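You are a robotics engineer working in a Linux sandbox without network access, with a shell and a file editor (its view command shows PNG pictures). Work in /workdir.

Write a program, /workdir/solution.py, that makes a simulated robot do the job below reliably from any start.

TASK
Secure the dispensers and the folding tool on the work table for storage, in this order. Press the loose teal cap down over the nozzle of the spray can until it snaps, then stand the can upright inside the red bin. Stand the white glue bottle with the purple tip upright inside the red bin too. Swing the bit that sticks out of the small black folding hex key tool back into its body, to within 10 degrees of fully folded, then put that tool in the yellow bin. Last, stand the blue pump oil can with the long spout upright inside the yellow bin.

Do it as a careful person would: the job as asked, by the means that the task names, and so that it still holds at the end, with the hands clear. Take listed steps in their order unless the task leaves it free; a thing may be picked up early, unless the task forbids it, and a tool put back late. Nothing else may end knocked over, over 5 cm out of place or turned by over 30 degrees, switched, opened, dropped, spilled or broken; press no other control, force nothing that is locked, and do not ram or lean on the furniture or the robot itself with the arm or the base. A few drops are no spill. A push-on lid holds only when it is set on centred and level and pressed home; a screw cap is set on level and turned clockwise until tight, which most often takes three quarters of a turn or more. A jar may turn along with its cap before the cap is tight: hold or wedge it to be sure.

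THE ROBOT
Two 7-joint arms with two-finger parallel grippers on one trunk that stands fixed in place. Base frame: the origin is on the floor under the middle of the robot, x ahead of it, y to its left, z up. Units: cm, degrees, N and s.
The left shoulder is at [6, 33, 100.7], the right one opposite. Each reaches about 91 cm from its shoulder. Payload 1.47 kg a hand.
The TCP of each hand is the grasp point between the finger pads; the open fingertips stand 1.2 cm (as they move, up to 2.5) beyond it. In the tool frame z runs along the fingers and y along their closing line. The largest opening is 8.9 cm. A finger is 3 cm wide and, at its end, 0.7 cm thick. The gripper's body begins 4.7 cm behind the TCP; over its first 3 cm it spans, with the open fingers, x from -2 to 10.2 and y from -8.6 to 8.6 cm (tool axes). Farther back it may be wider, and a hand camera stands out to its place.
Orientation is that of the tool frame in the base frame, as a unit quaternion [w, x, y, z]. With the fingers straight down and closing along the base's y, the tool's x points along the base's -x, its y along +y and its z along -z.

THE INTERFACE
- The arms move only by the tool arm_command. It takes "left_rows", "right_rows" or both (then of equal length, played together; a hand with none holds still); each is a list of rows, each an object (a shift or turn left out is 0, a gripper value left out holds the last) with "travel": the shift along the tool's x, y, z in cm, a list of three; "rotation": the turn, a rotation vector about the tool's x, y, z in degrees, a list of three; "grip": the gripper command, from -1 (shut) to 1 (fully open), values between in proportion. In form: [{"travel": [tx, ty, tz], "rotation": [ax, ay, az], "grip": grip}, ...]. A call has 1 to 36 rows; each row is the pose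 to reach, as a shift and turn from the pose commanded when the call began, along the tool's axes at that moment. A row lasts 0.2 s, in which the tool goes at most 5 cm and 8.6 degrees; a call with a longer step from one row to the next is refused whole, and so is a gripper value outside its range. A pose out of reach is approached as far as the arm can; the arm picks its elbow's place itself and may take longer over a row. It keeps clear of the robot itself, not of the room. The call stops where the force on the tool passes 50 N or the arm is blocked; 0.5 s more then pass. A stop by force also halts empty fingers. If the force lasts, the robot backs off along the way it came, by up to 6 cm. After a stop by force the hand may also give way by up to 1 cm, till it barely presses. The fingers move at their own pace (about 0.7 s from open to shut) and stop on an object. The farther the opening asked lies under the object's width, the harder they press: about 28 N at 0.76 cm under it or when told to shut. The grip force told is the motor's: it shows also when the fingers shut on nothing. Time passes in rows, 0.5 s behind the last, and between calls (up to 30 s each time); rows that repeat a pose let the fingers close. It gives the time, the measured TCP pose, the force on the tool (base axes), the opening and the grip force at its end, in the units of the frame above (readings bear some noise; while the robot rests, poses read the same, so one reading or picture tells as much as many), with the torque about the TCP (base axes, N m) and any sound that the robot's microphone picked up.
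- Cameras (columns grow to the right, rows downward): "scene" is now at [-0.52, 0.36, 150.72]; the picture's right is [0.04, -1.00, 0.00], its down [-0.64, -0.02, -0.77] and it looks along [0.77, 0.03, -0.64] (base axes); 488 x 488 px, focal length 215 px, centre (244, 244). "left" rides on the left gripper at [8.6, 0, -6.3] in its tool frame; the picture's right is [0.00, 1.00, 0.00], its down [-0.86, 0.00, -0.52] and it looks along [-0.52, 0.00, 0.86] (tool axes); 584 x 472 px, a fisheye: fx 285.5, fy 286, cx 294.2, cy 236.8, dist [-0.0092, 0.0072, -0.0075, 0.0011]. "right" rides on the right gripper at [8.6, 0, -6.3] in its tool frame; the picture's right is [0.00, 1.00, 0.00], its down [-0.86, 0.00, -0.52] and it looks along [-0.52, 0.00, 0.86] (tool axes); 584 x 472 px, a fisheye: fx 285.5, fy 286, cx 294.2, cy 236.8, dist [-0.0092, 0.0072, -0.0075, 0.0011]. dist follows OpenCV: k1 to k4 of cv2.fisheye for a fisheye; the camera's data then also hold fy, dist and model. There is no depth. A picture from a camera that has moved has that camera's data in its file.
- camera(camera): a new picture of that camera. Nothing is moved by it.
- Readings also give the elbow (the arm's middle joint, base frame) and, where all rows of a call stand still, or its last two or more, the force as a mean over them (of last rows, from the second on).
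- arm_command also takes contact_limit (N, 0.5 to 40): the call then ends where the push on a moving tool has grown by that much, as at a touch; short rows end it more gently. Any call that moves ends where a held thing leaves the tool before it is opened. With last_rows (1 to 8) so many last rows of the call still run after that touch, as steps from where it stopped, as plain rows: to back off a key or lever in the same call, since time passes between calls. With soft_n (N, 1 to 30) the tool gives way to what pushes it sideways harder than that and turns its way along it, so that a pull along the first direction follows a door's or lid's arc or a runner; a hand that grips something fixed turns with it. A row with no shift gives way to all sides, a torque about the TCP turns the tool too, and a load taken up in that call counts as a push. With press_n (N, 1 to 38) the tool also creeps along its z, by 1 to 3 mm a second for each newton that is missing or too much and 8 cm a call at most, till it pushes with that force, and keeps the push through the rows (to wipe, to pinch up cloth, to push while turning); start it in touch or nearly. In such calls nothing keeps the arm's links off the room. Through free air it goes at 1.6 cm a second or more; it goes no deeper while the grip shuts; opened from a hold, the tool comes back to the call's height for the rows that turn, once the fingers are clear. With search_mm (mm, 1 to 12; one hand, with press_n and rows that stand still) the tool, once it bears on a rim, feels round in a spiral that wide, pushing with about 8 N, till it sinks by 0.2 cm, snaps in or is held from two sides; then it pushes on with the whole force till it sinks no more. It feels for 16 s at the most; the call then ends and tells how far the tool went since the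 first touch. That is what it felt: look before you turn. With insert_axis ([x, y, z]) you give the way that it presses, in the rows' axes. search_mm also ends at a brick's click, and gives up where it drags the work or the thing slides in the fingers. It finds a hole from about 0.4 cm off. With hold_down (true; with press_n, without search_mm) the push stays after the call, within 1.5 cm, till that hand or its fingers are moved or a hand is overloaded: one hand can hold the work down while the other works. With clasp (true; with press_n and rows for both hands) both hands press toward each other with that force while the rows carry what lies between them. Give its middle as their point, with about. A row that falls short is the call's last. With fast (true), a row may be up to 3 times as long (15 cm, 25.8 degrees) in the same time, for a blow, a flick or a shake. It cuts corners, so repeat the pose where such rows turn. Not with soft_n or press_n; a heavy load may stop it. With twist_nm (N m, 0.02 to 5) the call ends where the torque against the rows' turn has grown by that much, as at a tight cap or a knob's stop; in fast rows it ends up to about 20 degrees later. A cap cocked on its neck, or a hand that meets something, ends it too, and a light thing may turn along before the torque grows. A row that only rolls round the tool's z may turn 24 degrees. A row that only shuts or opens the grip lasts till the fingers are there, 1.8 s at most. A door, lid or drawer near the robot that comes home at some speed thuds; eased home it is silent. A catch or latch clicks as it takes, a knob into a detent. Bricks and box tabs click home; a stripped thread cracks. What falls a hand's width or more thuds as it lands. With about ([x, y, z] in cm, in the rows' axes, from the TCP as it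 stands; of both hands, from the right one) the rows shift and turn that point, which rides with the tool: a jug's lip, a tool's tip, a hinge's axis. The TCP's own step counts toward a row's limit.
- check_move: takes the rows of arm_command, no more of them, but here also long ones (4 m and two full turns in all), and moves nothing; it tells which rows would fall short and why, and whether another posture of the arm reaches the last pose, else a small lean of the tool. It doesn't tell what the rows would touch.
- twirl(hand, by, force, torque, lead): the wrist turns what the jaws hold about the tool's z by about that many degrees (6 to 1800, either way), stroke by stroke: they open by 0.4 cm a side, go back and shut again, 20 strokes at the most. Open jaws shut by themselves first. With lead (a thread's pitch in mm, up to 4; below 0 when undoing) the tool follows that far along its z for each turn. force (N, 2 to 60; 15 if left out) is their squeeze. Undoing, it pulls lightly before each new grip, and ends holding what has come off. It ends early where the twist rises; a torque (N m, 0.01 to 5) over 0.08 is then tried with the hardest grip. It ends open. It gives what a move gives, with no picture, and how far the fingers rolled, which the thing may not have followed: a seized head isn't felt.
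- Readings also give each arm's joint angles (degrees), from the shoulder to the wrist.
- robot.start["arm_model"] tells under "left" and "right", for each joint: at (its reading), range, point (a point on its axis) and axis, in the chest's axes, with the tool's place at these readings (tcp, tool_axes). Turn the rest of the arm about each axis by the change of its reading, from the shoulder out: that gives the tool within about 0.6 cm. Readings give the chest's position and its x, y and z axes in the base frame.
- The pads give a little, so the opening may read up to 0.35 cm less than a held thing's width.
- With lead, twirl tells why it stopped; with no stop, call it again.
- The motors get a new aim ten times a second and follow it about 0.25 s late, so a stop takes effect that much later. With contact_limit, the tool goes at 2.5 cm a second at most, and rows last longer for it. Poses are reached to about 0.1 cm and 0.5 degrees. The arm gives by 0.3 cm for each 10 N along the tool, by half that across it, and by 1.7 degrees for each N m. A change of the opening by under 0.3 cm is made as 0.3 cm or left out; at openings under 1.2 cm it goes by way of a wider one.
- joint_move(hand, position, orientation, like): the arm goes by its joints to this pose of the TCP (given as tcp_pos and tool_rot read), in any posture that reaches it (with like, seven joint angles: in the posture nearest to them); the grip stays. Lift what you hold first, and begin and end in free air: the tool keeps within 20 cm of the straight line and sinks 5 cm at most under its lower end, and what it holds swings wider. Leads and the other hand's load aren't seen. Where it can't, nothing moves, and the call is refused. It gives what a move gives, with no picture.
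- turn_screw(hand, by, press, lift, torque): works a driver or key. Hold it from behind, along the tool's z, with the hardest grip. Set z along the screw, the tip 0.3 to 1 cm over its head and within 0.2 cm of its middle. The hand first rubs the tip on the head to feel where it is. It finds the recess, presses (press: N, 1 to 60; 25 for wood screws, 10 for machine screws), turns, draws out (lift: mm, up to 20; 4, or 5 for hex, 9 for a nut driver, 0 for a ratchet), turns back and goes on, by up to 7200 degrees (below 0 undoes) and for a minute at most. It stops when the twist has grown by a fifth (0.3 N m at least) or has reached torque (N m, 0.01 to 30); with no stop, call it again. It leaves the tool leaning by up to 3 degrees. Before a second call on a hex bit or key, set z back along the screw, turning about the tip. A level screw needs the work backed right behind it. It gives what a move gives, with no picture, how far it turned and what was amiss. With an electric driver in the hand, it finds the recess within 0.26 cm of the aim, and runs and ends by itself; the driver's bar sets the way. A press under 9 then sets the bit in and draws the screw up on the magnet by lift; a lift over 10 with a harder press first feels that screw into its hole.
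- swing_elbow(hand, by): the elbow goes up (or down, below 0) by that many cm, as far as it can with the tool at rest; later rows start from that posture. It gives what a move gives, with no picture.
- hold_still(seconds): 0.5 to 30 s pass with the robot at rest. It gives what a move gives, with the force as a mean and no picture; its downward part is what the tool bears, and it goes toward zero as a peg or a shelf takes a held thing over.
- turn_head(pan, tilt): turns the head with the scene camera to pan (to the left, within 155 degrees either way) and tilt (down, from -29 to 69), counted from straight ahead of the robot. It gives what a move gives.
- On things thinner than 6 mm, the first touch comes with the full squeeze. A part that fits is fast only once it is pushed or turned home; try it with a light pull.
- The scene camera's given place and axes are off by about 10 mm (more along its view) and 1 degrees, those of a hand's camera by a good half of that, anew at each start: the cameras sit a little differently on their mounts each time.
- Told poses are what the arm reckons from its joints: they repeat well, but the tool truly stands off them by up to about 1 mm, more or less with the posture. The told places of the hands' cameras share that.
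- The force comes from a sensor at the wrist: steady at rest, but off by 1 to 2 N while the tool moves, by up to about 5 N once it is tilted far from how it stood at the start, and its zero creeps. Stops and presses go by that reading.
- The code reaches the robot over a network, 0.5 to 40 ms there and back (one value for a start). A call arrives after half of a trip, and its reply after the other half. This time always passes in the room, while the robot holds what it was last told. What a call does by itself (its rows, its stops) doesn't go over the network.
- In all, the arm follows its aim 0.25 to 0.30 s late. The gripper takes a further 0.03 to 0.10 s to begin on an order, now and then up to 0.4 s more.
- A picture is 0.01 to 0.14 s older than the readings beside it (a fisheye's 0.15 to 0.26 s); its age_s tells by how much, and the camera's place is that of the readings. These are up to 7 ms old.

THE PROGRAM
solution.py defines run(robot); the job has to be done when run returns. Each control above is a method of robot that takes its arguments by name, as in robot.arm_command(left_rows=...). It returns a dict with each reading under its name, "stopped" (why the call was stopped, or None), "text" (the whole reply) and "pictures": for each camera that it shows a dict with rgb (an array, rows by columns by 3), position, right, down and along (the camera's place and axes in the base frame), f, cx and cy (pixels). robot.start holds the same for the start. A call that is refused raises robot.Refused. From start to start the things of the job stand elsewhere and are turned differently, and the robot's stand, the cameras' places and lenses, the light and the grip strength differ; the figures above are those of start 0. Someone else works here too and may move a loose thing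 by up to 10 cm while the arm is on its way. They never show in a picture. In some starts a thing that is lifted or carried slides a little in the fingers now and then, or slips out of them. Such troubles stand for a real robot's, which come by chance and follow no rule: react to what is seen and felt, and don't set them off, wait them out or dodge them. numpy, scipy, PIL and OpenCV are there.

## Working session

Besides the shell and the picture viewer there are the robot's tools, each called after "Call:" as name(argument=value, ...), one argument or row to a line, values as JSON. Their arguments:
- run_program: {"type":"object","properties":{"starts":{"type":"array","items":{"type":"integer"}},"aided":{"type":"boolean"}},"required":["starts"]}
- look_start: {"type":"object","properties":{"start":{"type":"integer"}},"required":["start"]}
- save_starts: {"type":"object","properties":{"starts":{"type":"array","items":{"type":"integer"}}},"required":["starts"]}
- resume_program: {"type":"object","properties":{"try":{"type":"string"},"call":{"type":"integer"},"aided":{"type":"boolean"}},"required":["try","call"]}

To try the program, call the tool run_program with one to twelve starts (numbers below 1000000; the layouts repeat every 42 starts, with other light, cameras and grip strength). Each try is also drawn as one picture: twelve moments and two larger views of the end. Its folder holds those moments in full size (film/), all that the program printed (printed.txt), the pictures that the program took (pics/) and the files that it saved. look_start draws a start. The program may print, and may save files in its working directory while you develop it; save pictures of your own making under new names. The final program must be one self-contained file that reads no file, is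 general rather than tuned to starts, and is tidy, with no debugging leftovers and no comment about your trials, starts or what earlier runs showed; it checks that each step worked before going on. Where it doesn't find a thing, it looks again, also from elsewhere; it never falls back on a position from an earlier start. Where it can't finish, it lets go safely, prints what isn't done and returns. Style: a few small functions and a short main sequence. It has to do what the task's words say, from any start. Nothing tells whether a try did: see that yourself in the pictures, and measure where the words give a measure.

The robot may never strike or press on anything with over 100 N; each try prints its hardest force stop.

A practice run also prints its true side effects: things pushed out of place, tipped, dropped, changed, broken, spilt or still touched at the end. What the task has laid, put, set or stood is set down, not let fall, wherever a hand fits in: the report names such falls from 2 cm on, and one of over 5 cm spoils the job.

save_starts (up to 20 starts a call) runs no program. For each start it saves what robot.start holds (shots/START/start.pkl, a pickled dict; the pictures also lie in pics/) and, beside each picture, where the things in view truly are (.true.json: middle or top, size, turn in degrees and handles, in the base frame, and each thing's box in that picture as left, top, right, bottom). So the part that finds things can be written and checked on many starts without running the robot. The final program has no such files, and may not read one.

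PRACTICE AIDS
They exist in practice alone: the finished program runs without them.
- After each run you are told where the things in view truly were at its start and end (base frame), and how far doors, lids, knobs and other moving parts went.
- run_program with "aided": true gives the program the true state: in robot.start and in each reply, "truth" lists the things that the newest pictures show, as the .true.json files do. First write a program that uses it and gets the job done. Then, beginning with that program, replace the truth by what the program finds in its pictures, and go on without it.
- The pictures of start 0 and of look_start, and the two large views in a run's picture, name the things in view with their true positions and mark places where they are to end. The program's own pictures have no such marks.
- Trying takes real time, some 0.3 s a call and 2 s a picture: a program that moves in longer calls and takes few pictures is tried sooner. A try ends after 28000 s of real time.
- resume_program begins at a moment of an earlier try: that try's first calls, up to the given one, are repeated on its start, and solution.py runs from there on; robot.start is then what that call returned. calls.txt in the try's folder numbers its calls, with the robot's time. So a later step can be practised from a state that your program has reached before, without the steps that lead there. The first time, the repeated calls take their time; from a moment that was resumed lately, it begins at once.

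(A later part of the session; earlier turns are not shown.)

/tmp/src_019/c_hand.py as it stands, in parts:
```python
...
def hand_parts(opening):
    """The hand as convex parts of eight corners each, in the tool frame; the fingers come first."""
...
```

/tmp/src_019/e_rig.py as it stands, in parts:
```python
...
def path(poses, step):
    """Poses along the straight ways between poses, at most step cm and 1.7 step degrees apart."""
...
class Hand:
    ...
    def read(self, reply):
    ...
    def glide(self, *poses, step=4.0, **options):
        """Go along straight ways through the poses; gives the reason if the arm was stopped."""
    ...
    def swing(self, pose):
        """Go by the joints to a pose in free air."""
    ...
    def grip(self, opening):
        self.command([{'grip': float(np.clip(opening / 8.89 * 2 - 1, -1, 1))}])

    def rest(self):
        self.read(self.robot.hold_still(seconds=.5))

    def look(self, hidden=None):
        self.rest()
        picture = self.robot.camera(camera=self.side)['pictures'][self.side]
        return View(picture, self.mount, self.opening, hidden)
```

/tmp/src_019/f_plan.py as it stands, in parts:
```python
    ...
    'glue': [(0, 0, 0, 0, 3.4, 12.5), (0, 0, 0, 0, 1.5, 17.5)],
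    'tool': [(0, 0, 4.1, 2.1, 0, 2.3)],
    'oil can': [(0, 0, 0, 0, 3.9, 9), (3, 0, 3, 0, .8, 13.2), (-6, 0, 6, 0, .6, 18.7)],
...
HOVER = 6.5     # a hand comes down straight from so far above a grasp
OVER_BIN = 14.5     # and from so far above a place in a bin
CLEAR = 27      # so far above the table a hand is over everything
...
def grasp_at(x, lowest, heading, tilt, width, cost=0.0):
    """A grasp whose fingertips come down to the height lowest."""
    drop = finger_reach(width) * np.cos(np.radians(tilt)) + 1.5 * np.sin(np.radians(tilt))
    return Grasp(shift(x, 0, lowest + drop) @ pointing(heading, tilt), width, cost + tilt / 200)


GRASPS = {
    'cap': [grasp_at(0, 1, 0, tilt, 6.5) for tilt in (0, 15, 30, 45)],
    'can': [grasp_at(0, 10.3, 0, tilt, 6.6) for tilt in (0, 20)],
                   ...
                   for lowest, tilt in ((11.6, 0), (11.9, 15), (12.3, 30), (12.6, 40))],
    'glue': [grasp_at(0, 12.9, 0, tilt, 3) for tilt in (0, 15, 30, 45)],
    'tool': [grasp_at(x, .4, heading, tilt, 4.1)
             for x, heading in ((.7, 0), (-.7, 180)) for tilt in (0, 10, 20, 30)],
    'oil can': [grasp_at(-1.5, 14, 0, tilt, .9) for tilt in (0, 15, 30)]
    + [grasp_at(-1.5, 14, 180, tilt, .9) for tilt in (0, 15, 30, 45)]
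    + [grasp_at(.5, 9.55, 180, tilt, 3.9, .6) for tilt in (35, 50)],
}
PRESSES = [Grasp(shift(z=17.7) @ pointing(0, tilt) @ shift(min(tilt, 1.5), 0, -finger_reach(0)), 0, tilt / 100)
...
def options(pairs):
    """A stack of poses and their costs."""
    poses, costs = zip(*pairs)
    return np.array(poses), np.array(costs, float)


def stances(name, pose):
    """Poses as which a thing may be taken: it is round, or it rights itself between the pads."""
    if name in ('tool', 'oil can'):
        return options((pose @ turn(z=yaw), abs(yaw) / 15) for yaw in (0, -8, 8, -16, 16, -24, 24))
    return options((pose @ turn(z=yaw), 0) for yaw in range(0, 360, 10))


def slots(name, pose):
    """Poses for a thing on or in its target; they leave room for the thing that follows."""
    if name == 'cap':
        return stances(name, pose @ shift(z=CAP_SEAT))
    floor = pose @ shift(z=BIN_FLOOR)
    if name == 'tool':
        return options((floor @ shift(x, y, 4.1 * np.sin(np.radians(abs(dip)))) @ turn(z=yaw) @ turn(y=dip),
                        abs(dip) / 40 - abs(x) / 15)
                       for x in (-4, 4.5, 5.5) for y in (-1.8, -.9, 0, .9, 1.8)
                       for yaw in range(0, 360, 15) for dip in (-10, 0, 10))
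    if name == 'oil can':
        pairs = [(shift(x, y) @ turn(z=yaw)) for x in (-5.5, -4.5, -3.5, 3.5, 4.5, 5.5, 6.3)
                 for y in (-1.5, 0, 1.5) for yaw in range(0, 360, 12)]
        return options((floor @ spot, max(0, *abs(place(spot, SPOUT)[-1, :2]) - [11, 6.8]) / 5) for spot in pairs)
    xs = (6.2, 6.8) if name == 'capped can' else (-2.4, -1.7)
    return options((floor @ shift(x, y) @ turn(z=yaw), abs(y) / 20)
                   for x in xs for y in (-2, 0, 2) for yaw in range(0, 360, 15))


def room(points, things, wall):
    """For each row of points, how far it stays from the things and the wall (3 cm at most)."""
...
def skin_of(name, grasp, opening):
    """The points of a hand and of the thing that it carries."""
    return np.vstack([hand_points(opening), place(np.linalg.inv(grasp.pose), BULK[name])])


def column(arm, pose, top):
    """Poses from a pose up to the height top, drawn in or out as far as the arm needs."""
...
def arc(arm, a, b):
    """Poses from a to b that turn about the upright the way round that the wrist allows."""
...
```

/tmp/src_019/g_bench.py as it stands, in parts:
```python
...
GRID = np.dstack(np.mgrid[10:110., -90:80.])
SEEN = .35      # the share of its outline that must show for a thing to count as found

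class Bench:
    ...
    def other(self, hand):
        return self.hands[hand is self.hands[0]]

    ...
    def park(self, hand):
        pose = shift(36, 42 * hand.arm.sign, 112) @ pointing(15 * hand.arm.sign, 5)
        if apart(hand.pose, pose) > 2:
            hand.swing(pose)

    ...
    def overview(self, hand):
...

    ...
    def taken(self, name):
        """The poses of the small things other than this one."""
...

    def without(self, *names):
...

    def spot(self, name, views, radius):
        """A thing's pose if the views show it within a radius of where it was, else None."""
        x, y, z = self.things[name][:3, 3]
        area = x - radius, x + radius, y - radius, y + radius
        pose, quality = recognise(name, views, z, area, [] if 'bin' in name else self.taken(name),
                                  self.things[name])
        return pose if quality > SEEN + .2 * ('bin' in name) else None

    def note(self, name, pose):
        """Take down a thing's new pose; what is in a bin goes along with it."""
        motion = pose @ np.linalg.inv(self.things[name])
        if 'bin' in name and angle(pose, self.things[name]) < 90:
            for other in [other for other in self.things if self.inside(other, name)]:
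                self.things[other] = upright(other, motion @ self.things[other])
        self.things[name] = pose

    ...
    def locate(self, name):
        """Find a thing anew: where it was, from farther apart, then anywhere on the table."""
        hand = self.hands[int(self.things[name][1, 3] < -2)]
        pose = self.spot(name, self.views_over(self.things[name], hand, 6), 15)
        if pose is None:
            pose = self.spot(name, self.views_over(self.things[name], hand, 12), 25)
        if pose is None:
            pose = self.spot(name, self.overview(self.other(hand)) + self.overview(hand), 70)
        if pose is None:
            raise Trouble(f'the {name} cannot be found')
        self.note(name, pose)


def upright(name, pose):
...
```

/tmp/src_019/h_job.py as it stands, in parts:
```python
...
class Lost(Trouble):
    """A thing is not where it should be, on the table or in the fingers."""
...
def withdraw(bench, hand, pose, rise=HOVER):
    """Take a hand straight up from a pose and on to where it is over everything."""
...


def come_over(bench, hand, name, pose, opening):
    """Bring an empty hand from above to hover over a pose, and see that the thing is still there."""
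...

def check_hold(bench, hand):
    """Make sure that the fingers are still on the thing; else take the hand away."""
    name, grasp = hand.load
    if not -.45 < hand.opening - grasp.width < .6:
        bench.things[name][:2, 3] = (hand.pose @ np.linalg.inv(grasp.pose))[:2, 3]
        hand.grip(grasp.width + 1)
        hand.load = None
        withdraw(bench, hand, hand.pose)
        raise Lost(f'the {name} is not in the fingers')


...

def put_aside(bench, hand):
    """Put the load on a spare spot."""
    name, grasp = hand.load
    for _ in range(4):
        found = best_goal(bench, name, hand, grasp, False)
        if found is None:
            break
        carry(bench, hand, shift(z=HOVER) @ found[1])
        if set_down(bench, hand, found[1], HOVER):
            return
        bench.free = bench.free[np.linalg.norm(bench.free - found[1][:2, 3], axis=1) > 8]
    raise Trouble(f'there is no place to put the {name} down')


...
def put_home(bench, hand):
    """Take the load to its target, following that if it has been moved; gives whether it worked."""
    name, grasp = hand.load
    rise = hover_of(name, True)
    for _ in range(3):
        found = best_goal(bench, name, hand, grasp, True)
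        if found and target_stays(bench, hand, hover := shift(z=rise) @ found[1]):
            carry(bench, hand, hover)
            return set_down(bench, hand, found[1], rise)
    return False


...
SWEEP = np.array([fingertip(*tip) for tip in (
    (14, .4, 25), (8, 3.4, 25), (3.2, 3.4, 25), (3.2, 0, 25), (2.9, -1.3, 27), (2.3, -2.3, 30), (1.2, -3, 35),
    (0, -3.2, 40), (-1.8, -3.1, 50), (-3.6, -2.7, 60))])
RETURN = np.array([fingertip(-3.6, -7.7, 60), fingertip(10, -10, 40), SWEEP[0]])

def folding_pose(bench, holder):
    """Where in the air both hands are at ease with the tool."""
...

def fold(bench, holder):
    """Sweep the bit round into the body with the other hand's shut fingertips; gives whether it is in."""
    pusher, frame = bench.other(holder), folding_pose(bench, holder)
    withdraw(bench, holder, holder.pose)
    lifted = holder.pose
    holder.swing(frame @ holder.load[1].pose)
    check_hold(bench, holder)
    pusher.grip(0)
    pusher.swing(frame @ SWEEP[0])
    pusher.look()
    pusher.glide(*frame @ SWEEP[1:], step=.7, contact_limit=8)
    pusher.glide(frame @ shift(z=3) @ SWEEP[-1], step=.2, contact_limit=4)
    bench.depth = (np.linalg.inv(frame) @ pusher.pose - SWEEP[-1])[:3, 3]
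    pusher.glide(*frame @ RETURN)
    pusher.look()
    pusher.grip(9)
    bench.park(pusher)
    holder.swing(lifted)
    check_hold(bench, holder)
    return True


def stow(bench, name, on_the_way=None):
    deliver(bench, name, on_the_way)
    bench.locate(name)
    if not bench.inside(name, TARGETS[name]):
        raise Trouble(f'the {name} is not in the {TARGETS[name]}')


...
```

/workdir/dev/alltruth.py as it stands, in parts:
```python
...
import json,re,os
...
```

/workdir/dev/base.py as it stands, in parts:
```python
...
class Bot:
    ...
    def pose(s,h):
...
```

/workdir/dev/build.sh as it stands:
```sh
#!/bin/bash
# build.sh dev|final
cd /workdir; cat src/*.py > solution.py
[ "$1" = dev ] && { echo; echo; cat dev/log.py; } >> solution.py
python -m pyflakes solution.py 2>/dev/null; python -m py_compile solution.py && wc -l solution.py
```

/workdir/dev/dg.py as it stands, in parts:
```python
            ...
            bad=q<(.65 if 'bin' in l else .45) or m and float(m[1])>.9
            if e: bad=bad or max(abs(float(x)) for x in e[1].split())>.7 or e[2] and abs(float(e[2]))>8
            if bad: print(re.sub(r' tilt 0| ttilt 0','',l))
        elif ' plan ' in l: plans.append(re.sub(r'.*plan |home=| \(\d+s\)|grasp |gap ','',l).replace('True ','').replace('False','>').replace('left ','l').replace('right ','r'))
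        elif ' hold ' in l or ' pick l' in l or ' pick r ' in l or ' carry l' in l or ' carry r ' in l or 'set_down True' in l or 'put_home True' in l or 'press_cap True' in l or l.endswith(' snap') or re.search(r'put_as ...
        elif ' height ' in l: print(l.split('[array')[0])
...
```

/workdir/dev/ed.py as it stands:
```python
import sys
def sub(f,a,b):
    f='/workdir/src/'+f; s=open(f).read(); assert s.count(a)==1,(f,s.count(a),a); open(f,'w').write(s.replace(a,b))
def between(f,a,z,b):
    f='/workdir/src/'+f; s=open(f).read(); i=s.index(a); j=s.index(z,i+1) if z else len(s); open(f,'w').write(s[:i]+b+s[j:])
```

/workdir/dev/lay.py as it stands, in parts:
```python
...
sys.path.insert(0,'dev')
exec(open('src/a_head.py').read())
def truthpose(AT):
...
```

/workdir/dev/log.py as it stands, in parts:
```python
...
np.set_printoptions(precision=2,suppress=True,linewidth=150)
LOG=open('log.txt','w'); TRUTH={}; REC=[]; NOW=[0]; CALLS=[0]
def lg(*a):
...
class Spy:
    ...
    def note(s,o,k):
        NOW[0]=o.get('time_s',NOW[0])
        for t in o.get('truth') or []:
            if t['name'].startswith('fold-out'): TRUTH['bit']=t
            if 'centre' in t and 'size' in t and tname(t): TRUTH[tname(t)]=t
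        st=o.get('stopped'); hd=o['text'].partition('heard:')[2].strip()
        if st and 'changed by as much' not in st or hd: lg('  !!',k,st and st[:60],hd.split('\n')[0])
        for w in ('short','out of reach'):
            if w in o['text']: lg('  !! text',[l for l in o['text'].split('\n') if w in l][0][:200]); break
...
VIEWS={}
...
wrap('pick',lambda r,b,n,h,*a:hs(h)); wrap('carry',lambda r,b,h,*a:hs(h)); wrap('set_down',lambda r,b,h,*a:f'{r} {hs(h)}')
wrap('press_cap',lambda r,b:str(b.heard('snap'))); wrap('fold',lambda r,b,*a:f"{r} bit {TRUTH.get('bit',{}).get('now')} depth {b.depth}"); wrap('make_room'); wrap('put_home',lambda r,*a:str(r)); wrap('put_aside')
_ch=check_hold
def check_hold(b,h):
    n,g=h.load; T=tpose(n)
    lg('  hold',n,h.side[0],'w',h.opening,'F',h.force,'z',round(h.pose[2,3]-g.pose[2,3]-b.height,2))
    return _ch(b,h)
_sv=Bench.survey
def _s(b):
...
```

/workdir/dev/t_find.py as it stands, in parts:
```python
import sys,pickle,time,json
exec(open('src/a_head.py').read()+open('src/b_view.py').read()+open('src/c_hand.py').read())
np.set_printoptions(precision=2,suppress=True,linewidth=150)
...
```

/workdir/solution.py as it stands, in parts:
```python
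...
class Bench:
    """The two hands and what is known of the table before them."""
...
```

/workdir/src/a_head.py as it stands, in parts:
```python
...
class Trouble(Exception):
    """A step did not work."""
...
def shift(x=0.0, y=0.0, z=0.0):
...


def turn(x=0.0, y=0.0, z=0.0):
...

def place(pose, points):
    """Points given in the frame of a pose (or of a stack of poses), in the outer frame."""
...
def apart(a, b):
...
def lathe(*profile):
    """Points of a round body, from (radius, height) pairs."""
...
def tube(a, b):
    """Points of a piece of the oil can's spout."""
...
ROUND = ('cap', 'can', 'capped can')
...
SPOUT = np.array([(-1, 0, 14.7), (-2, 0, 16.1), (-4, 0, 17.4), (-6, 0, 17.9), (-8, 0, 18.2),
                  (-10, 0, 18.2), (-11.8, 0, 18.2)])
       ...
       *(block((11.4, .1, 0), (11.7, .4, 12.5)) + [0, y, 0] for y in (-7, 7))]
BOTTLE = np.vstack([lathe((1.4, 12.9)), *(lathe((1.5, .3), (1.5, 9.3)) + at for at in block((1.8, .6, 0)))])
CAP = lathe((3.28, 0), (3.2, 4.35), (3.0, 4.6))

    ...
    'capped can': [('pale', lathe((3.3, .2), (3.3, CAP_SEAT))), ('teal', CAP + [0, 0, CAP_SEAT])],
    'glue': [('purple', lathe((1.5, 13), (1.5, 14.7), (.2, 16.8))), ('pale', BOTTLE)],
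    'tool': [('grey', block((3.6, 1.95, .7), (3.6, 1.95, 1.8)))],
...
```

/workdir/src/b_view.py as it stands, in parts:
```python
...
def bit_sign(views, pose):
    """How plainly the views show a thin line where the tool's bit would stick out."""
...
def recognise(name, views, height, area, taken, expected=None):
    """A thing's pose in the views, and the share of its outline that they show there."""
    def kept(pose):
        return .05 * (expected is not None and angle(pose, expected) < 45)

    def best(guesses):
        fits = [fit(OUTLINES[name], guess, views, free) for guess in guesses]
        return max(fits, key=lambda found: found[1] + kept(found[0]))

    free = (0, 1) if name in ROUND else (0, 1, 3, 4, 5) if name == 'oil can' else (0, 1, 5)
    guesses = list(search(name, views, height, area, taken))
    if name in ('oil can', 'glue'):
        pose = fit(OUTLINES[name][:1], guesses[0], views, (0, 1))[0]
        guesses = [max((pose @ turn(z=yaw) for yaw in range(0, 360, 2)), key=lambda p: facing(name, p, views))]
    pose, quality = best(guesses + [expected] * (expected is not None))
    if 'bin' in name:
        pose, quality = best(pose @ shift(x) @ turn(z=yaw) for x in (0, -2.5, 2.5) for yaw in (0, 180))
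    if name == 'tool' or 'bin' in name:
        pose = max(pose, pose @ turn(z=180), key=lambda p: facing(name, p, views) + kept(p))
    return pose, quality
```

```bash
cd /workdir && cat > /tmp/e.py <<'E'
exec(open('/workdir/dev/ed.py').read())
between('a_head.py','BOTTLE =','CAP = lathe(',"""SHOULDER = np.vstack([lathe((1.4, 12.9)), *(lathe((2.1, 7.5), (2.1, 9.3)) + [x, 0, 0] for x in (-1.2, 1.2))])
""")
sub('a_head.py',"('pale', BOTTLE)","('pale', SHOULDER)")
sub('b_view.py',"    if name == 'tool' or 'bin' in name:\n        pose = max","    if name not in (*ROUND, 'oil can'):\n        pose = max")
E
python /tmp/e.py; cat > /tmp/a.py <<'E'
exec(open('/workdir/dev/load.py').read())
def dist(pts,part):
    eq=ConvexHull(part).equations; return (pts@eq[:,:3].T+eq[:,3]).max(1).min()
glue=lathe((1.5,13),(1.5,14),(1.5,14.7),(.6,14.8),(.5,15.6),(.4,16.5),(.25,17.5))
sp=np.vstack([tube(a,a) for k in range(6) for a in np.linspace(SPOUT[k],SPOUT[k+1],5)])
def clear(pts,g):
    loc=place(np.linalg.inv(g.pose),pts); return min(dist(loc,p) for p in hand_parts(g.width)[6:])
for tilt in (0,15,30,45):
    for x in (0,-.6,-1.2):
        print('glue',tilt,x,[L for L in np.arange(5,13,.1).round(1) if clear(glue,grasp_at(x,L,0,tilt,4.2))>.6][:1],end='; ')
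    print()
for head in (0,180):
  for tilt in (0,15,30,45):
    print('oil',head,tilt,[L for L in np.arange(11,15,.1).round(1) if clear(sp,grasp_at(-1.5,L,head,tilt,.9))>.6][:1])
    g=grasp_at(-1.5,12.9,head,tilt,.9); print('    pad tip corners',place(g.pose,[[-1.5,0,2.5],[1.5,0,2.5],[-1.5,0,-1.2],[1.5,0,-1.2]])[:,::2].round(1).tolist())
cap=lathe((3.2,4.6),(2,4.6),(1,4.6))
for tilt in (0,15,30,45): print('cap',tilt,clear(cap,grasp_at(0,.4,0,tilt,6.3)))
E
python /tmp/a.py
```

```text
glue 0 0 [np.float64(11.2)]; glue 0 -0.6 [np.float64(11.2)]; glue 0 -1.2 [np.float64(11.2)]; 
glue 15 0 [np.float64(10.8)]; glue 15 -0.6 [np.float64(10.6)]; glue 15 -1.2 [np.float64(10.5)]; 
glue 30 0 [np.float64(10.3)]; glue 30 -0.6 [np.float64(9.9)]; glue 30 -1.2 [np.float64(7.8)]; 
glue 45 0 [np.float64(7.9)]; glue 45 -0.6 [np.float64(5.6)]; glue 45 -1.2 [np.float64(5.0)]; 
oil 0 0 [np.float64(11.5)]
    pad tip corners [[-3.0, 12.9], [0.0, 12.9], [-3.0, 16.6], [0.0, 16.6]]
oil 0 15 [np.float64(12.4)]
    pad tip corners [[-2.3, 12.9], [0.6, 13.7], [-3.3, 16.5], [-0.4, 17.2]]
oil 0 30 [np.float64(13.5)]
    pad tip corners [[-1.5, 12.9], [1.0, 14.4], [-3.4, 16.1], [-0.8, 17.6]]
oil 0 45 []
    pad tip corners [[-0.8, 12.9], [1.3, 15.0], [-3.4, 15.5], [-1.3, 17.6]]
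oil 180 0 [np.float64(11.5)]
    pad tip corners [[0.0, 12.9], [-3.0, 12.9], [0.0, 16.6], [-3.0, 16.6]]
oil 180 15 [np.float64(11.0)]
    pad tip corners [[-0.7, 12.9], [-3.6, 13.7], [0.3, 16.5], [-2.6, 17.2]]
oil 180 30 [np.float64(11.0)]
    pad tip corners [[-1.5, 12.9], [-4.0, 14.4], [0.4, 16.1], [-2.2, 17.6]]
oil 180 45 [np.float64(11.0)]
    pad tip corners [[-2.2, 12.9], [-4.3, 15.0], [0.4, 15.5], [-1.7, 17.6]]
cap 0 2.418714974971183
cap 15 1.9733772984059934
cap 30 1.5262485881720744
cap 45 1.1267673067051396
```

```bash
cd /workdir && cat > /tmp/e.py <<'E'
exec(open('/workdir/dev/ed.py').read())
# ---- planning
sub('f_plan.py',"    'tool': [(0, 0, 4.1, 2.1, 0, 2.3)],","    'tool': [(0, 0, 4.1, 2.1, 0, 2.3), (6, 0, 2, 0, .4, 1.5)],")
sub('f_plan.py',"OVER_BIN = 14.5 ","OVER_BIN = 15.5 ")
sub('f_plan.py',"grasp_at(0, 1, 0, tilt, 6.5)","grasp_at(0, .5, 0, tilt, 6.5)")
sub('f_plan.py',"""    'glue': [grasp_at(0, 12.9, 0, tilt, 3) for tilt in (0, 15, 30, 45)],
""","""    'glue': [grasp_at(-1.2, 7.9, 0, 30, 4.2), grasp_at(-.6, 7.5, 0, 45, 4.2), grasp_at(0, 11.2, 0, 0, 3.6, .5),
             grasp_at(-.6, 10.6, 0, 15, 3.8, .4), grasp_at(-.6, 9.9, 0, 30, 4, .3)]
    + [grasp_at(0, 12.9, heading, tilt, 3, 1.5) for heading in (0, 60, 120) for tilt in (10, 40)],
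""")
sub('f_plan.py',"""    'oil can': [grasp_at(-1.5, 14, 0, tilt, .9) for tilt in (0, 15, 30)]
    + [grasp_at(-1.5, 14, 180, tilt, .9) for tilt in (0, 15, 30, 45)]
    + [grasp_at(.5, 9.55, 180, tilt, 3.9, .6) for tilt in (35, 50)],
""","""    'oil can': [grasp_at(-1.6, lowest, 0, tilt, .9) for lowest, tilt in ((13, 0), (13, 15), (13.7, 30))]
    + [grasp_at(-1.6, lowest, 180, tilt, .9) for lowest, tilt in ((13, 0), (12.7, 15), (12.4, 30), (12.2, 45))]
    + [grasp_at(.5, 9.55, 180, tilt, 3.9, 1.2) for tilt in (35, 50)],
""")
sub('f_plan.py',"""    if name in ('tool', 'oil can'):
        return options((pose @ turn(z=yaw), abs(yaw) / 15) for yaw in (0, -8, 8, -16, 16, -24, 24))
    return options((pose @ turn(z=yaw), 0) for yaw in range(0, 360, 10))
""","""    if name in ROUND:
        return options((pose @ turn(z=yaw), 0) for yaw in range(0, 360, 10))
    return options((pose @ turn(z=side + yaw), abs(yaw) / 15)
                   for side in ((0, 180) if name == 'glue' else (0,)) for yaw in range(-24, 25, 8))
""")
# ---- job
between('h_job.py','def check_hold','def put_aside','''def check_hold(bench, hand, unmoved=False):
    """Make sure that the fingers are on the thing, and if asked that they are where they should be."""
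    name, grasp = hand.load
    if abs(hand.opening - grasp.width) > .6:
        hand.rest()
    if hand.opening < .5 or unmoved and abs(hand.opening - grasp.width) > (.6 if name != 'cap' else 2):
        bench.things[name][:2, 3] = (hand.pose @ np.linalg.inv(grasp.pose))[:2, 3]
        hand.grip(grasp.width + 1)
        hand.load = None
        withdraw(bench, hand, hand.pose)
        raise Lost(f'the {name} is not in the fingers')


def pick(bench, name, hand, grasp, pose):
    """Grip a thing and see that it comes along."""
    come_over(bench, hand, name, pose, grasp.width + 2)
    if hand.glide(pose, step=1, contact_limit=5):
        withdraw(bench, hand, pose)
        raise Lost(f'something is in the way to the {name}')
    hand.grip(0)
    hand.load = name, grasp
    check_hold(bench, hand, unmoved=True)
    hand.glide(shift(z=3) @ pose, step=1)
    check_hold(bench, hand, unmoved=True)


def way_to(bench, hand, goal):
    """Poses that take the load to a pose of the hand, no higher than the way there needs."""
    name, grasp = hand.load
    skin = skin_of(name, grasp, grasp.width)
    for top in max(hand.pose[2, 3], goal[2, 3]) + np.arange(.1, 25, 1.5):
        up, down = column(hand.arm, hand.pose, top), column(hand.arm, goal, top)[::-1]
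        across = arc(hand.arm, up[-1], down[0])
        if room(place(np.array(path(across, 1.5)), skin), bench.without(name), -200).min() > 2.9:
            break
    return *up, *across, *down, goal


def carry(bench, hand, goal):
    for _ in range(3):
        stopped = apart(hand.pose, goal) > .5 and hand.glide(*way_to(bench, hand, goal), step=2.5)
        check_hold(bench, hand)
        if not stopped:
            return
    raise Trouble(f'the arm is stopped while it carries the {hand.load[0]}')


def set_down(bench, hand, pose, rise, slack):
    """Lower the load till it rests and let go; gives False if it rests more than slack too high."""
    name, grasp = hand.load
    if not hand.glide(shift(z=2) @ pose, step=1, contact_limit=6):
        hand.glide(shift(z=-1.5) @ pose, step=.25, contact_limit=3)
    check_hold(bench, hand)
    if hand.pose[2, 3] - pose[2, 3] > slack:
        hand.glide(shift(z=rise) @ pose, step=1)
        return False
    bench.things[name] = upright(name, pose @ np.linalg.inv(grasp.pose))
    hand.grip(grasp.width + 1)
    hand.load = None
    withdraw(bench, hand, pose, rise)
    return True


''')
sub('h_job.py',"if set_down(bench, hand, found[1], HOVER):","if set_down(bench, hand, found[1], HOVER, slack=6):")
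sub('h_job.py',"""            return set_down(bench, hand, found[1], rise)
""","""            if name == 'cap':
                hand.grip(grasp.width - .5)     # eased, the thin cap is round and finds its seat
            return set_down(bench, hand, found[1], rise, slack=3)
""")
between('h_job.py','def fold(','def stow','''def sweep(pusher, frame):
    """Swing the bit round and press it and its neighbours in; gives whether it went in all the way."""
    if pusher.glide(*frame @ SWEEP[1:], step=.7, contact_limit=8):
        reached = np.argmin([apart(pusher.pose, pose) for pose in frame @ SWEEP])
        pusher.glide(*frame @ SWEEP[max(reached - 1, 0)::-1], step=1)
        return False
    depths = []
    for side in (0, -.45, .45):
        below = frame @ shift(y=side) @ SWEEP[-1]
        pusher.glide(below)
        pusher.glide(frame @ shift(y=side, z=3) @ SWEEP[-1], step=.2, contact_limit=4)
        depths.append(apart(below, pusher.pose))
        pusher.glide(below, step=1)
    pusher.depths = depths
    pusher.glide(*frame @ RETURN)
    return abs(depths[0] - FOLDED) < .45


def fold(bench, holder):
    """Fold the bit in with the other hand's shut fingertips; gives whether it is felt and seen to be in."""
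    pusher, frame = bench.other(holder), folding_pose(bench, holder)
    withdraw(bench, holder, holder.pose)
    check_hold(bench, holder)
    lifted = holder.pose
    holder.swing(frame @ holder.load[1].pose)
    check_hold(bench, holder)
    pusher.grip(0)
    pusher.swing(frame @ SWEEP[0])
    before = bit_sign([pusher.look()], frame)
    folded = sweep(pusher, frame) and bit_sign([pusher.look()], frame) < max(BIT_SEEN, before / 2)
    pusher.grip(9)
    bench.park(pusher)
    holder.rest()
    check_hold(bench, holder)
    holder.swing(lifted)
    check_hold(bench, holder)
    return folded


''')
sub('h_job.py',"""RETURN = np.array(""","""FOLDED = 1.95   # how far the fingertips rise from there to a bit that is all the way in
BIT_SEEN = .25
RETURN = np.array(""")
# ---- looking
sub('g_bench.py',"area = x - radius, x + radius, y - radius, y + radius","area = max(x, self.area[0]) - min(radius, max(x - self.area[0], 2)), x + radius, y - radius, y + radius")
E
python /tmp/e.py; cat dev/t_plan.py
```

```text
exec(open('/workdir/dev/alltruth.py').read())
class R: start=pickle.load(open('shots/1/start.pkl','rb'))
for s in map(int,sys.argv[1:]):
    T=layout(s); t0=time.time()
    if 'cap' not in T or 'red bin' not in T: print(s,'incomplete'); continue
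    b=Bench(R); b.things=T; b.height=71.5; b.wall=T['cap'][1,3]-98; edge=T['cap'][0,3]-5; line=f'{s}:'
    b.free=np.array([(x,y) for x in np.arange(edge+6.5,edge+20,3) for y in range(-30,30,3)])
    for name in ('cap','capped can','glue','tool','oil can'):
        for leg in range(3):
            n=name; p=plan(b,n,True); direct=p is not None
            p=p or plan(b,n,False)
            if p is None and name=='cap':
                n='can'; b.free=b.free[np.linalg.norm(b.free-T[name][:2,3],axis=1)>14]; p=plan(b,n,False)
            if p is None: line+=f' {name[:6]} FAIL'; break
            h,g,pose=p; end=best_goal(b,n,h,g,direct)[1]; new=end@np.linalg.inv(g.pose)
            ga=room(place(pose,hand_points(g.width+2))[None],b.without(n),b.wall)[0]; gb=room(place(end,skin_of(n,g,g.width+1))[None],b.without(n,'can'),b.wall)[0]
            off=(yaw_of(np.linalg.inv(T[n])@pose@np.linalg.inv(g.pose)) if n in('tool','oil can') else 0)
            line+=f" {n[:6]}{'' if direct else '>'}[{h.side[0]}{[k for k,x in enumerate(GRASPS[n]) if x is g][0]} {ga:.1f} {gb:.1f}"+(f' off{off:.0f}' if abs(off)>1 else '')+']'
            T[n]=upright(n,new)
            if direct: break
        if name=='cap': del T['cap']; T['capped can']=T.pop('can')
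    print(line,f'{time.time()-t0:.0f}s',flush=True)
```

```bash
cd /workdir && cat > /tmp/e.py <<'E'
exec(open('/workdir/dev/ed.py').read())
between('g_bench.py','    def spot(','    def note(','''    def spot(self, name, views, radius, least=SEEN):
        """A thing's pose if the views show it on the table within a radius of where it was, else None."""
        was, front = self.things[name], self.area[0] - 3
        x, y, z = max(was[0, 3], front), was[1, 3], was[2, 3]
        area = max(x - radius, front), x + radius, y - radius, y + radius
        pose, quality = recognise(name, views, z, area, [] if 'bin' in name else self.taken(name), was)
        stayed = apart(pose, was) < 1.8 and 'bin' not in name
        return pose if quality > (SEEN_AGAIN if stayed else least) else None

''')
sub('g_bench.py',"self.overview(hand), 70)","self.overview(hand), 70, SEEN - .1)")
sub('g_bench.py',"SEEN = .35      # the share of its outline that must show for a thing to count as found","SEEN = .55      # the share of its outline that must show for a thing to count as found\nSEEN_AGAIN = .35    # and the share that will do where it was expected")
E
python /tmp/e.py; (python dev/t_plan.py $(seq 0 2 31) > /tmp/p0.txt 2>&1 &  python dev/t_plan.py $(seq 1 2 31) > /tmp/p1.txt 2>&1; wait); sort -n /tmp/p0.txt /tmp/p1.txt
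```

```text
0: cap[l0 0.9 3.0] capped[r0 3.0 1.6] glue[r0 2.0 1.2] tool[l4 3.0 0.8] oil ca>[r2 3.0 2.2] oil ca[l0 3.0 1.6] 14s
1: cap[l0 2.5 3.0] capped[r0 3.0 1.5] glue[r0 2.1 1.2] tool[l1 3.0 1.0] oil ca>[r0 3.0 3.0] oil ca[l0 3.0 1.6] 24s
2: can>[l0 2.0 2.7] cap[l2 0.9 2.2] capped[r0 2.0 1.5] glue[r2 3.0 1.2] tool[l1 3.0 1.0] oil ca>[r1 3.0 3.0] oil ca[l3 2.7 1.6] 20s
3 incomplete
4 incomplete
5: cap[l1 2.2 3.0] capped[l2 2.0 1.5] glue[r0 3.0 1.2] tool[l4 1.3 0.5] oil ca>[r0 3.0 2.2] oil ca[l3 2.2 1.6] 17s
6: cap[l2 3.0 3.0] capped[l0 3.0 1.6] glue[r0 3.0 1.2] tool[l4 3.0 0.8] oil ca>[r3 3.0 2.0] oil ca[l0 1.9 1.6] 26s
7 incomplete
8: cap[l0 1.9 3.0] capped[r0 3.0 1.6] glue[r2 2.1 1.1] tool[l5 3.0 1.0] oil ca>[r0 3.0 3.0] oil ca[l0 3.0 1.6] 19s
9: cap[l1 2.1 3.0] capped[l0 3.0 1.5] glue[r2 0.5 1.1] tool[l5 3.0 1.0] oil ca>[r0 3.0 3.0] oil ca[l3 3.0 1.6] 21s
10 incomplete
11: cap[l0 3.0 3.0] capped[r1 3.0 1.6] glue[r0 3.0 1.2] tool[l4 1.2 0.8] oil ca>[r0 3.0 3.0] oil ca[l0 3.0 1.6] 17s
12: cap[l1 1.2 3.0] capped[r0 3.0 1.6] glue[r0 2.0 1.0] tool[l5 3.0 1.0] oil ca>[r0 3.0 3.0] oil ca[l0 3.0 1.6] 19s
13: cap[l1 2.1 3.0] capped[l0 3.0 1.6] glue[r2 2.4 1.2] tool[l5 3.0 1.0] oil ca>[r0 3.0 3.0] oil ca[l3 3.0 1.5] 24s
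14 incomplete
15: cap[l0 3.0 2.4] capped[l1 3.0 1.6] glue[r3 3.0 1.1] tool[l1 3.0 1.0] oil ca>[r0 3.0 2.2] oil ca[l3 2.0 1.6] 19s
16 incomplete
17: can>[l0 3.0 1.8] cap[l2 2.1 1.9] capped[l0 3.0 1.5] glue[r0 3.0 1.2] tool[l1 3.0 1.0] oil ca>[r3 3.0 1.3] oil ca[l3 2.0 1.6] 20s
18: cap[l0 2.1 3.0] capped[l0 3.0 1.6] glue[r0 3.0 1.1] tool[l6 1.9 0.9 off-8] oil ca>[r3 3.0 2.4] oil ca[l3 2.1 1.6] 23s
19: cap[l1 2.1 3.0] capped[l0 2.5 1.5] glue[r0 3.0 1.1] tool[l5 3.0 1.0] oil ca>[r1 3.0 2.0] oil ca[l3 2.7 1.6] 22s
20 incomplete
21 incomplete
22: cap[l0 3.0 2.3] capped[l0 2.7 1.5] glue[r2 3.0 1.2] tool[l2 1.7 0.9 off24] oil ca>[r0 3.0 3.0] oil ca[l0 3.0 1.6] 19s
23 incomplete
24 incomplete
25 incomplete
26: cap[l0 2.5 3.0] capped[r1 2.2 1.5] glue[r0 3.0 1.0] tool[l6 2.6 0.9] oil ca>[r5 3.0 2.5] oil ca[l0 3.0 1.6] 15s
27: cap[l2 0.9 3.0] capped[l2 3.0 1.5] glue[r2 3.0 1.1] tool[l4 3.0 0.8] oil ca>[r0 3.0 2.7] oil ca[l3 3.0 1.6] 20s
28: cap[l1 0.7 3.0] capped[l0 3.0 1.5] glue[r0 3.0 1.2] tool[l0 3.0 0.5] oil ca>[r0 3.0 1.8] oil ca[l1 2.0 1.6] 20s
29: cap[l0 2.5 2.8] capped[l0 2.1 1.5] glue[r0 3.0 1.0] tool[l5 3.0 1.0] oil ca>[r0 3.0 3.0] oil ca[l3 3.0 1.6] 18s
30: cap[l3 2.0 3.0] capped[l0 3.0 1.5] glue[r0 3.0 1.0] tool[l1 0.8 1.0] oil ca>[r0 3.0 2.4] oil ca[l0 3.0 1.6] 22s
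31: cap[l0 2.0 3.0] capped[l1 3.0 1.5] glue[r0 3.0 1.1] tool[l1 3.0 1.0] oil ca>[r1 3.0 3.0] oil ca[l0 3.0 1.6] 10s
```

```bash
cd /workdir && python - <<'E'
s=open('dev/log.py').read()
s=s.replace("""if t['name'].startswith('fold-out'): TRUTH['bit']=t""","""if t['name'].startswith('fold-out'): TRUTH['bit']=t
            if 'now' in t and 'key' in t['name']: KEYS[t['name']]=t['now']""").replace("TRUTH={};","TRUTH={}; KEYS={};")
s=s.replace("""depth {b.depth}")""","""keys {list(KEYS.values())} depth {np.array(sum((getattr(h,'depths',[]) for h in b.hands),[]))}")""")
s=s.replace("def check_hold(b,h):","def check_hold(b,h,**k):").replace("return _ch(b,h)","return _ch(b,h,**k)")
s=s.replace("_sv=Bench.survey","""_bs=bit_sign
def bit_sign(views,pose):
    r=_bs(views,pose)
    if pose[2,3]>85:
        lg('bit in air',round(r,2)); REC.append(dict(name='air',calls=[v.call for v in views],pose=pose,true=None,truth=dict(TRUTH),q=r))
        for v in views: VIEWS[v.call]=(v.args[0],v.mount,*v.args[2:])
    return r
_sv=Bench.survey""")
open('dev/log.py','w').write(s)
s=open('dev/dg.py').read()
s=s.replace("        elif ' hold ' in l or","""        elif ' hold ' in l: last=re.sub(r'.*hold (.*) ([lr]) w ([\\d.]+) .* z (.*)',r'\\1 w\\3 z\\4',l)
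        elif 'set_down True' in l: plans.append('='+last.split(' w')[1])
        elif ' pick l ' in l or ' pick r ' in l: plans.append('^'+last.split(' w')[1].split()[0])
        elif""")
s=s.replace("e[2] and abs(float(e[2]))>8","e[2] and abs((float(e[2])+90)%180-90 if 'glue' in l else float(e[2]))>8")
open('dev/dg.py','w').write(s)
E
dev/build.sh dev; python -m pyflakes solution.py 2>/dev/null | head; python -c "import ast;ast.parse(open('solution.py').read())"
```

```text
1291 solution.py
```

Call:
run_program(
  starts=[1,2,4,7],
  aided=true,
)

```text
start 1: the program ran to its end; ended at 169 s after 128 calls; force stops 0; side effects: none; picture: runs/020_start1/film.png
truly, at the start (base frame, cm): contact cleaner can middle [52.3, 4.5, 79.6], turned 19.0 degrees; parts bin top [55.5, -14.3, 71.9], turned 98.0 degrees; glue bottle middle [50.0, -35.5, 80.2], turned -84.0 degrees; folding hex key tool middle [65.1, 10.7, 72.6], turned -23.0 degrees; parts bin middle [55.6, 39.3, 77.7], turned 123.0 degrees; oil can middle [52.4, -55.2, 80.8], turned 89.0 degrees; parts bin top [55.6, 39.3, 71.9], turned 123.0 degrees; lid middle [52.0, 18.0, 73.8], turned 90.0 degrees; parts bin middle [55.5, -14.3, 77.7], turned 98.0 degrees
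truly, at the end (base frame, cm): contact cleaner can middle [52.3, 4.5, 79.6], turned 19.0 degrees; parts bin top [55.5, -14.3, 71.9], turned 98.0 degrees; glue bottle middle [50.0, -35.5, 80.2], turned -84.0 degrees; fold-out cross-head bit middle [67.3, 15.5, 72.5], turned to 178.0 degrees (shut 0.0, open 180.0); folding hex key tool middle [65.1, 10.7, 72.6], turned -23.0 degrees; parts bin middle [55.6, 39.3, 77.7], turned 123.0 degrees; oil can middle [52.4, -55.2, 80.8], turned 89.0 degrees; parts bin top [55.6, 39.3, 71.9], turned 123.0 degrees; grey fan plug middle [50.0, -77.5, 93.0], turned -180.0 degrees
truly, parts that move: fold-out cross-head bit turns from 0 (shut) to 180 (open) degrees: 178 at the start, 178 to 178 on the way, 178 at the end; five millimetre hex key turns from 0 (shut) to 180 (open) degrees: 0 at the start, 0 to 0 on the way, 0 at the end; six millimetre hex key turns from 0 (shut) to 180 (open) degrees: 0 at the start, 0 to 0 on the way, 0 at the end; four millimetre hex key turns from 0 (shut) to 180 (open) degrees: 0 at the start, 0 to 0 on the way, 0 at the end; hand vacuum switch turns from -11 (shut) to 11 (open) degrees: -11 at the start, -11 to -11 on the way, -11 at the end; dust cup release button slides from 0 (shut) to 3 (open) mm: -0 at the start, -0 to -0 on the way, -0 at the end; fan rotor turns from 0 (shut) to 360 (open) degrees: -0 at the start, -0 to -0 on the way, -0 at the end; two millimetre hex key turns from 0 (shut) to 180 (open) degrees: 0 at the start, 0 to 0 on the way, 0 at the end
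Stopped: the cap cannot be found. Not done: capping the spray can; standing the can in the red bin; standing the glue in the red bin; folding the tool and putting it in the yellow bin; standing the oil can in the yellow bin

start 2: the program ran to its end; ended at 165 s after 118 calls; force stops 0; side effects: none; picture: runs/020_start2/film.png
truly, at the start (base frame, cm): contact cleaner can middle [56.0, 13.1, 79.6], turned 95.0 degrees; parts bin top [62.8, -2.8, 71.9], turned -89.0 degrees; glue bottle middle [56.1, -26.3, 80.2], turned 2.0 degrees; folding hex key tool middle [67.9, 20.9, 72.6], turned -154.0 degrees; parts bin middle [60.1, 38.6, 77.7], turned -72.0 degrees; oil can middle [53.9, -51.7, 80.8], turned -86.0 degrees; parts bin top [60.1, 38.6, 71.9], turned -72.0 degrees; lid middle [57.0, 23.0, 73.8], turned 90.0 degrees; parts bin middle [62.8, -2.8, 77.7], turned -89.0 degrees
truly, at the end (base frame, cm): contact cleaner can middle [67.2, 12.1, 79.6], turned 115.0 degrees; parts bin top [62.8, -2.8, 71.9], turned -89.0 degrees; glue bottle middle [56.1, -26.3, 80.2], turned 2.0 degrees; folding hex key tool middle [67.9, 20.9, 72.6], turned -154.0 degrees; parts bin middle [60.1, 38.6, 77.7], turned -72.0 degrees; oil can middle [53.9, -51.7, 80.8], turned -86.0 degrees; parts bin top [60.1, 38.6, 71.9], turned -72.0 degrees; lid middle [67.8, 11.0, 86.9], turned 89.0 degrees; six millimetre hex key middle [66.5, 22.5, 72.7], turned to 0.0 degrees (shut 0.0, open 180.0); five millimetre hex key middle [67.3, 22.9, 72.7], turned to 0.0 degrees (shut 0.0, open 180.0); four millimetre hex key middle [67.8, 23.2, 72.7], turned to 0.0 degrees (shut 0.0, open 180.0); parts bin middle [62.8, -2.8, 77.7], turned -89.0 degrees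; spare nozzle wheel middle [70.2, 0.9, 72.4], turned -89.0 degrees; black hand vacuum plug middle [84.5, 15.0, 73.4], turned -25.0 degrees; spare nozzle wheel middle [71.0, -4.6, 72.4], turned -89.0 degrees; hand vacuum cord middle [82.6, -12.5, 72.1]
truly, parts that move: fold-out cross-head bit turns from 0 (shut) to 180 (open) degrees: 178 at the start, 178 to 178 on the way, 178 at the end; six millimetre hex key turns from 0 (shut) to 180 (open) degrees: 0 at the start, 0 to 0 on the way, 0 at the end; five millimetre hex key turns from 0 (shut) to 180 (open) degrees: 0 at the start, 0 to 0 on the way, 0 at the end; fan rotor turns from 0 (shut) to 360 (open) degrees: -0 at the start, -0 to -0 on the way, -0 at the end; hand vacuum switch turns from -11 (shut) to 11 (open) degrees: -11 at the start, -11 to -11 on the way, -11 at the end; four millimetre hex key turns from 0 (shut) to 180 (open) degrees: 0 at the start, 0 to 0 on the way, 0 at the end; two millimetre hex key turns from 0 (shut) to 180 (open) degrees: 0 at the start, 0 to 0 on the way, 0 at the end; three millimetre hex key turns from 0 (shut) to 180 (open) degrees: 0 at the start, 0 to 0 on the way, 0 at the end
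Stopped: there is no place to put the cap down. Not done: capping the spray can; standing the can in the red bin; standing the glue in the red bin; folding the tool and putting it in the yellow bin; standing the oil can in the yellow bin

start 4: the program ran to its end; ended at 164 s after 126 calls; force stops 0; side effects: none; picture: runs/020_start4/film.png
truly, at the start (base frame, cm): contact cleaner can middle [70.5, 23.6, 79.6], turned -85.0 degrees; glue bottle middle [67.3, -23.9, 80.2], turned 168.0 degrees; fold-out cross-head bit middle [56.2, 13.8, 72.5], turned to 178.0 degrees (shut 0.0, open 180.0); folding hex key tool middle [53.6, 18.4, 72.6], turned -149.0 degrees; parts bin middle [63.1, 47.8, 77.7], turned 38.0 degrees; oil can middle [58.2, -50.8, 80.8], turned -131.0 degrees; parts bin middle [65.4, -3.4, 77.7], turned 8.0 degrees
truly, at the end (base frame, cm): contact cleaner can middle [70.5, 23.6, 79.6], turned -85.0 degrees; parts bin top [65.4, -3.4, 71.9], turned 8.0 degrees; glue bottle middle [67.3, -23.9, 80.2], turned 168.0 degrees; fold-out cross-head bit middle [56.2, 13.8, 72.5], turned to 178.0 degrees (shut 0.0, open 180.0); folding hex key tool middle [53.6, 18.4, 72.6], turned -149.0 degrees; parts bin middle [63.1, 47.8, 77.7], turned 38.0 degrees; oil can middle [58.2, -50.8, 80.8], turned -131.0 degrees; parts bin top [63.1, 47.8, 71.9], turned 38.0 degrees; grey fan plug middle [55.0, -67.5, 93.0], turned -180.0 degrees; lid middle [68.3, 24.2, 86.8], turned 76.0 degrees
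truly, parts that move: fold-out cross-head bit turns from 0 (shut) to 180 (open) degrees: 178 at the start, 178 to 178 on the way, 178 at the end; five millimetre hex key turns from 0 (shut) to 180 (open) degrees: 0 at the start, 0 to 0 on the way, 0 at the end; six millimetre hex key turns from 0 (shut) to 180 (open) degrees: 0 at the start, 0 to 0 on the way, 0 at the end; three millimetre hex key turns from 0 (shut) to 180 (open) degrees: 0 at the start, 0 to 0 on the way, 0 at the end; fan rotor turns from 0 (shut) to 360 (open) degrees: -0 at the start, -0 to -0 on the way, -0 at the end; four millimetre hex key turns from 0 (shut) to 180 (open) degrees: 0 at the start, 0 to 0 on the way, 0 at the end; two millimetre hex key turns from 0 (shut) to 180 (open) degrees: 0 at the start, 0 to 0 on the way, 0 at the end
Stopped: the cap cannot be found. Not done: capping the spray can; standing the can in the red bin; standing the glue in the red bin; folding the tool and putting it in the yellow bin; standing the oil can in the yellow bin

start 7: the program ran to its end; ended at 283 s after 194 calls; force stops 0; side effects: contact cleaner tipped; picture: runs/020_start7/film.png
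truly, at the start (base frame, cm): contact cleaner can middle [59.6, 13.7, 79.6], turned 171.0 degrees; glue bottle middle [60.6, -30.5, 80.2], turned -170.0 degrees; fold-out cross-head bit middle [70.2, 14.4, 72.5], turned to 178.0 degrees (shut 0.0, open 180.0); folding hex key tool middle [71.2, 19.6, 72.6], turned 171.0 degrees; parts bin middle [64.9, 40.4, 77.7], turned 175.0 degrees; oil can middle [84.5, -46.5, 80.8], turned -166.0 degrees; lid middle [62.0, 23.0, 73.8], turned 90.0 degrees
truly, at the end (base frame, cm): contact cleaner can middle [71.4, 9.4, 74.8], turned -88.0 degrees; parts bin top [64.8, -9.0, 71.9], turned -175.0 degrees; glue bottle middle [60.6, -30.5, 80.2], turned -170.0 degrees; fold-out cross-head bit middle [70.2, 14.4, 72.5], turned to 178.0 degrees (shut 0.0, open 180.0); folding hex key tool middle [71.2, 19.6, 72.6], turned 171.0 degrees; parts bin middle [64.9, 40.4, 77.7], turned 175.0 degrees; oil can middle [84.5, -46.5, 80.8], turned -166.0 degrees; parts bin top [64.9, 40.4, 71.9], turned 175.0 degrees; grey fan plug middle [60.0, -72.5, 93.0], turned -180.0 degrees
truly, parts that move: fold-out cross-head bit turns from 0 (shut) to 180 (open) degrees: 178 at the start, 178 to 178 on the way, 178 at the end; six millimetre hex key turns from 0 (shut) to 180 (open) degrees: 0 at the start, 0 to 0 on the way, 0 at the end; five millimetre hex key turns from 0 (shut) to 180 (open) degrees: 0 at the start, 0 to 0 on the way, 0 at the end; four millimetre hex key turns from 0 (shut) to 180 (open) degrees: 0 at the start, 0 to 0 on the way, 0 at the end; three millimetre hex key turns from 0 (shut) to 180 (open) degrees: 0 at the start, 0 to 0 on the way, 0 at the end; two millimetre hex key turns from 0 (shut) to 180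 (open) degrees: 0 at the start, 0 to 0 on the way, 0 at the end; dust cup release button slides from 0 (shut) to 3 (open) mm: -0 at the start, -0 to -0 on the way, -0 at the end; hand vacuum switch turns from -11 (shut) to 11 (open) degrees: -11 at the start, -11 to -11 on the way, -11 at the end
Stopped: the can cannot be found. Not done: capping the spray can; standing the can in the red bin; standing the glue in the red bin; folding the tool and putting it in the yellow bin; standing the oil can in the yellow bin
```

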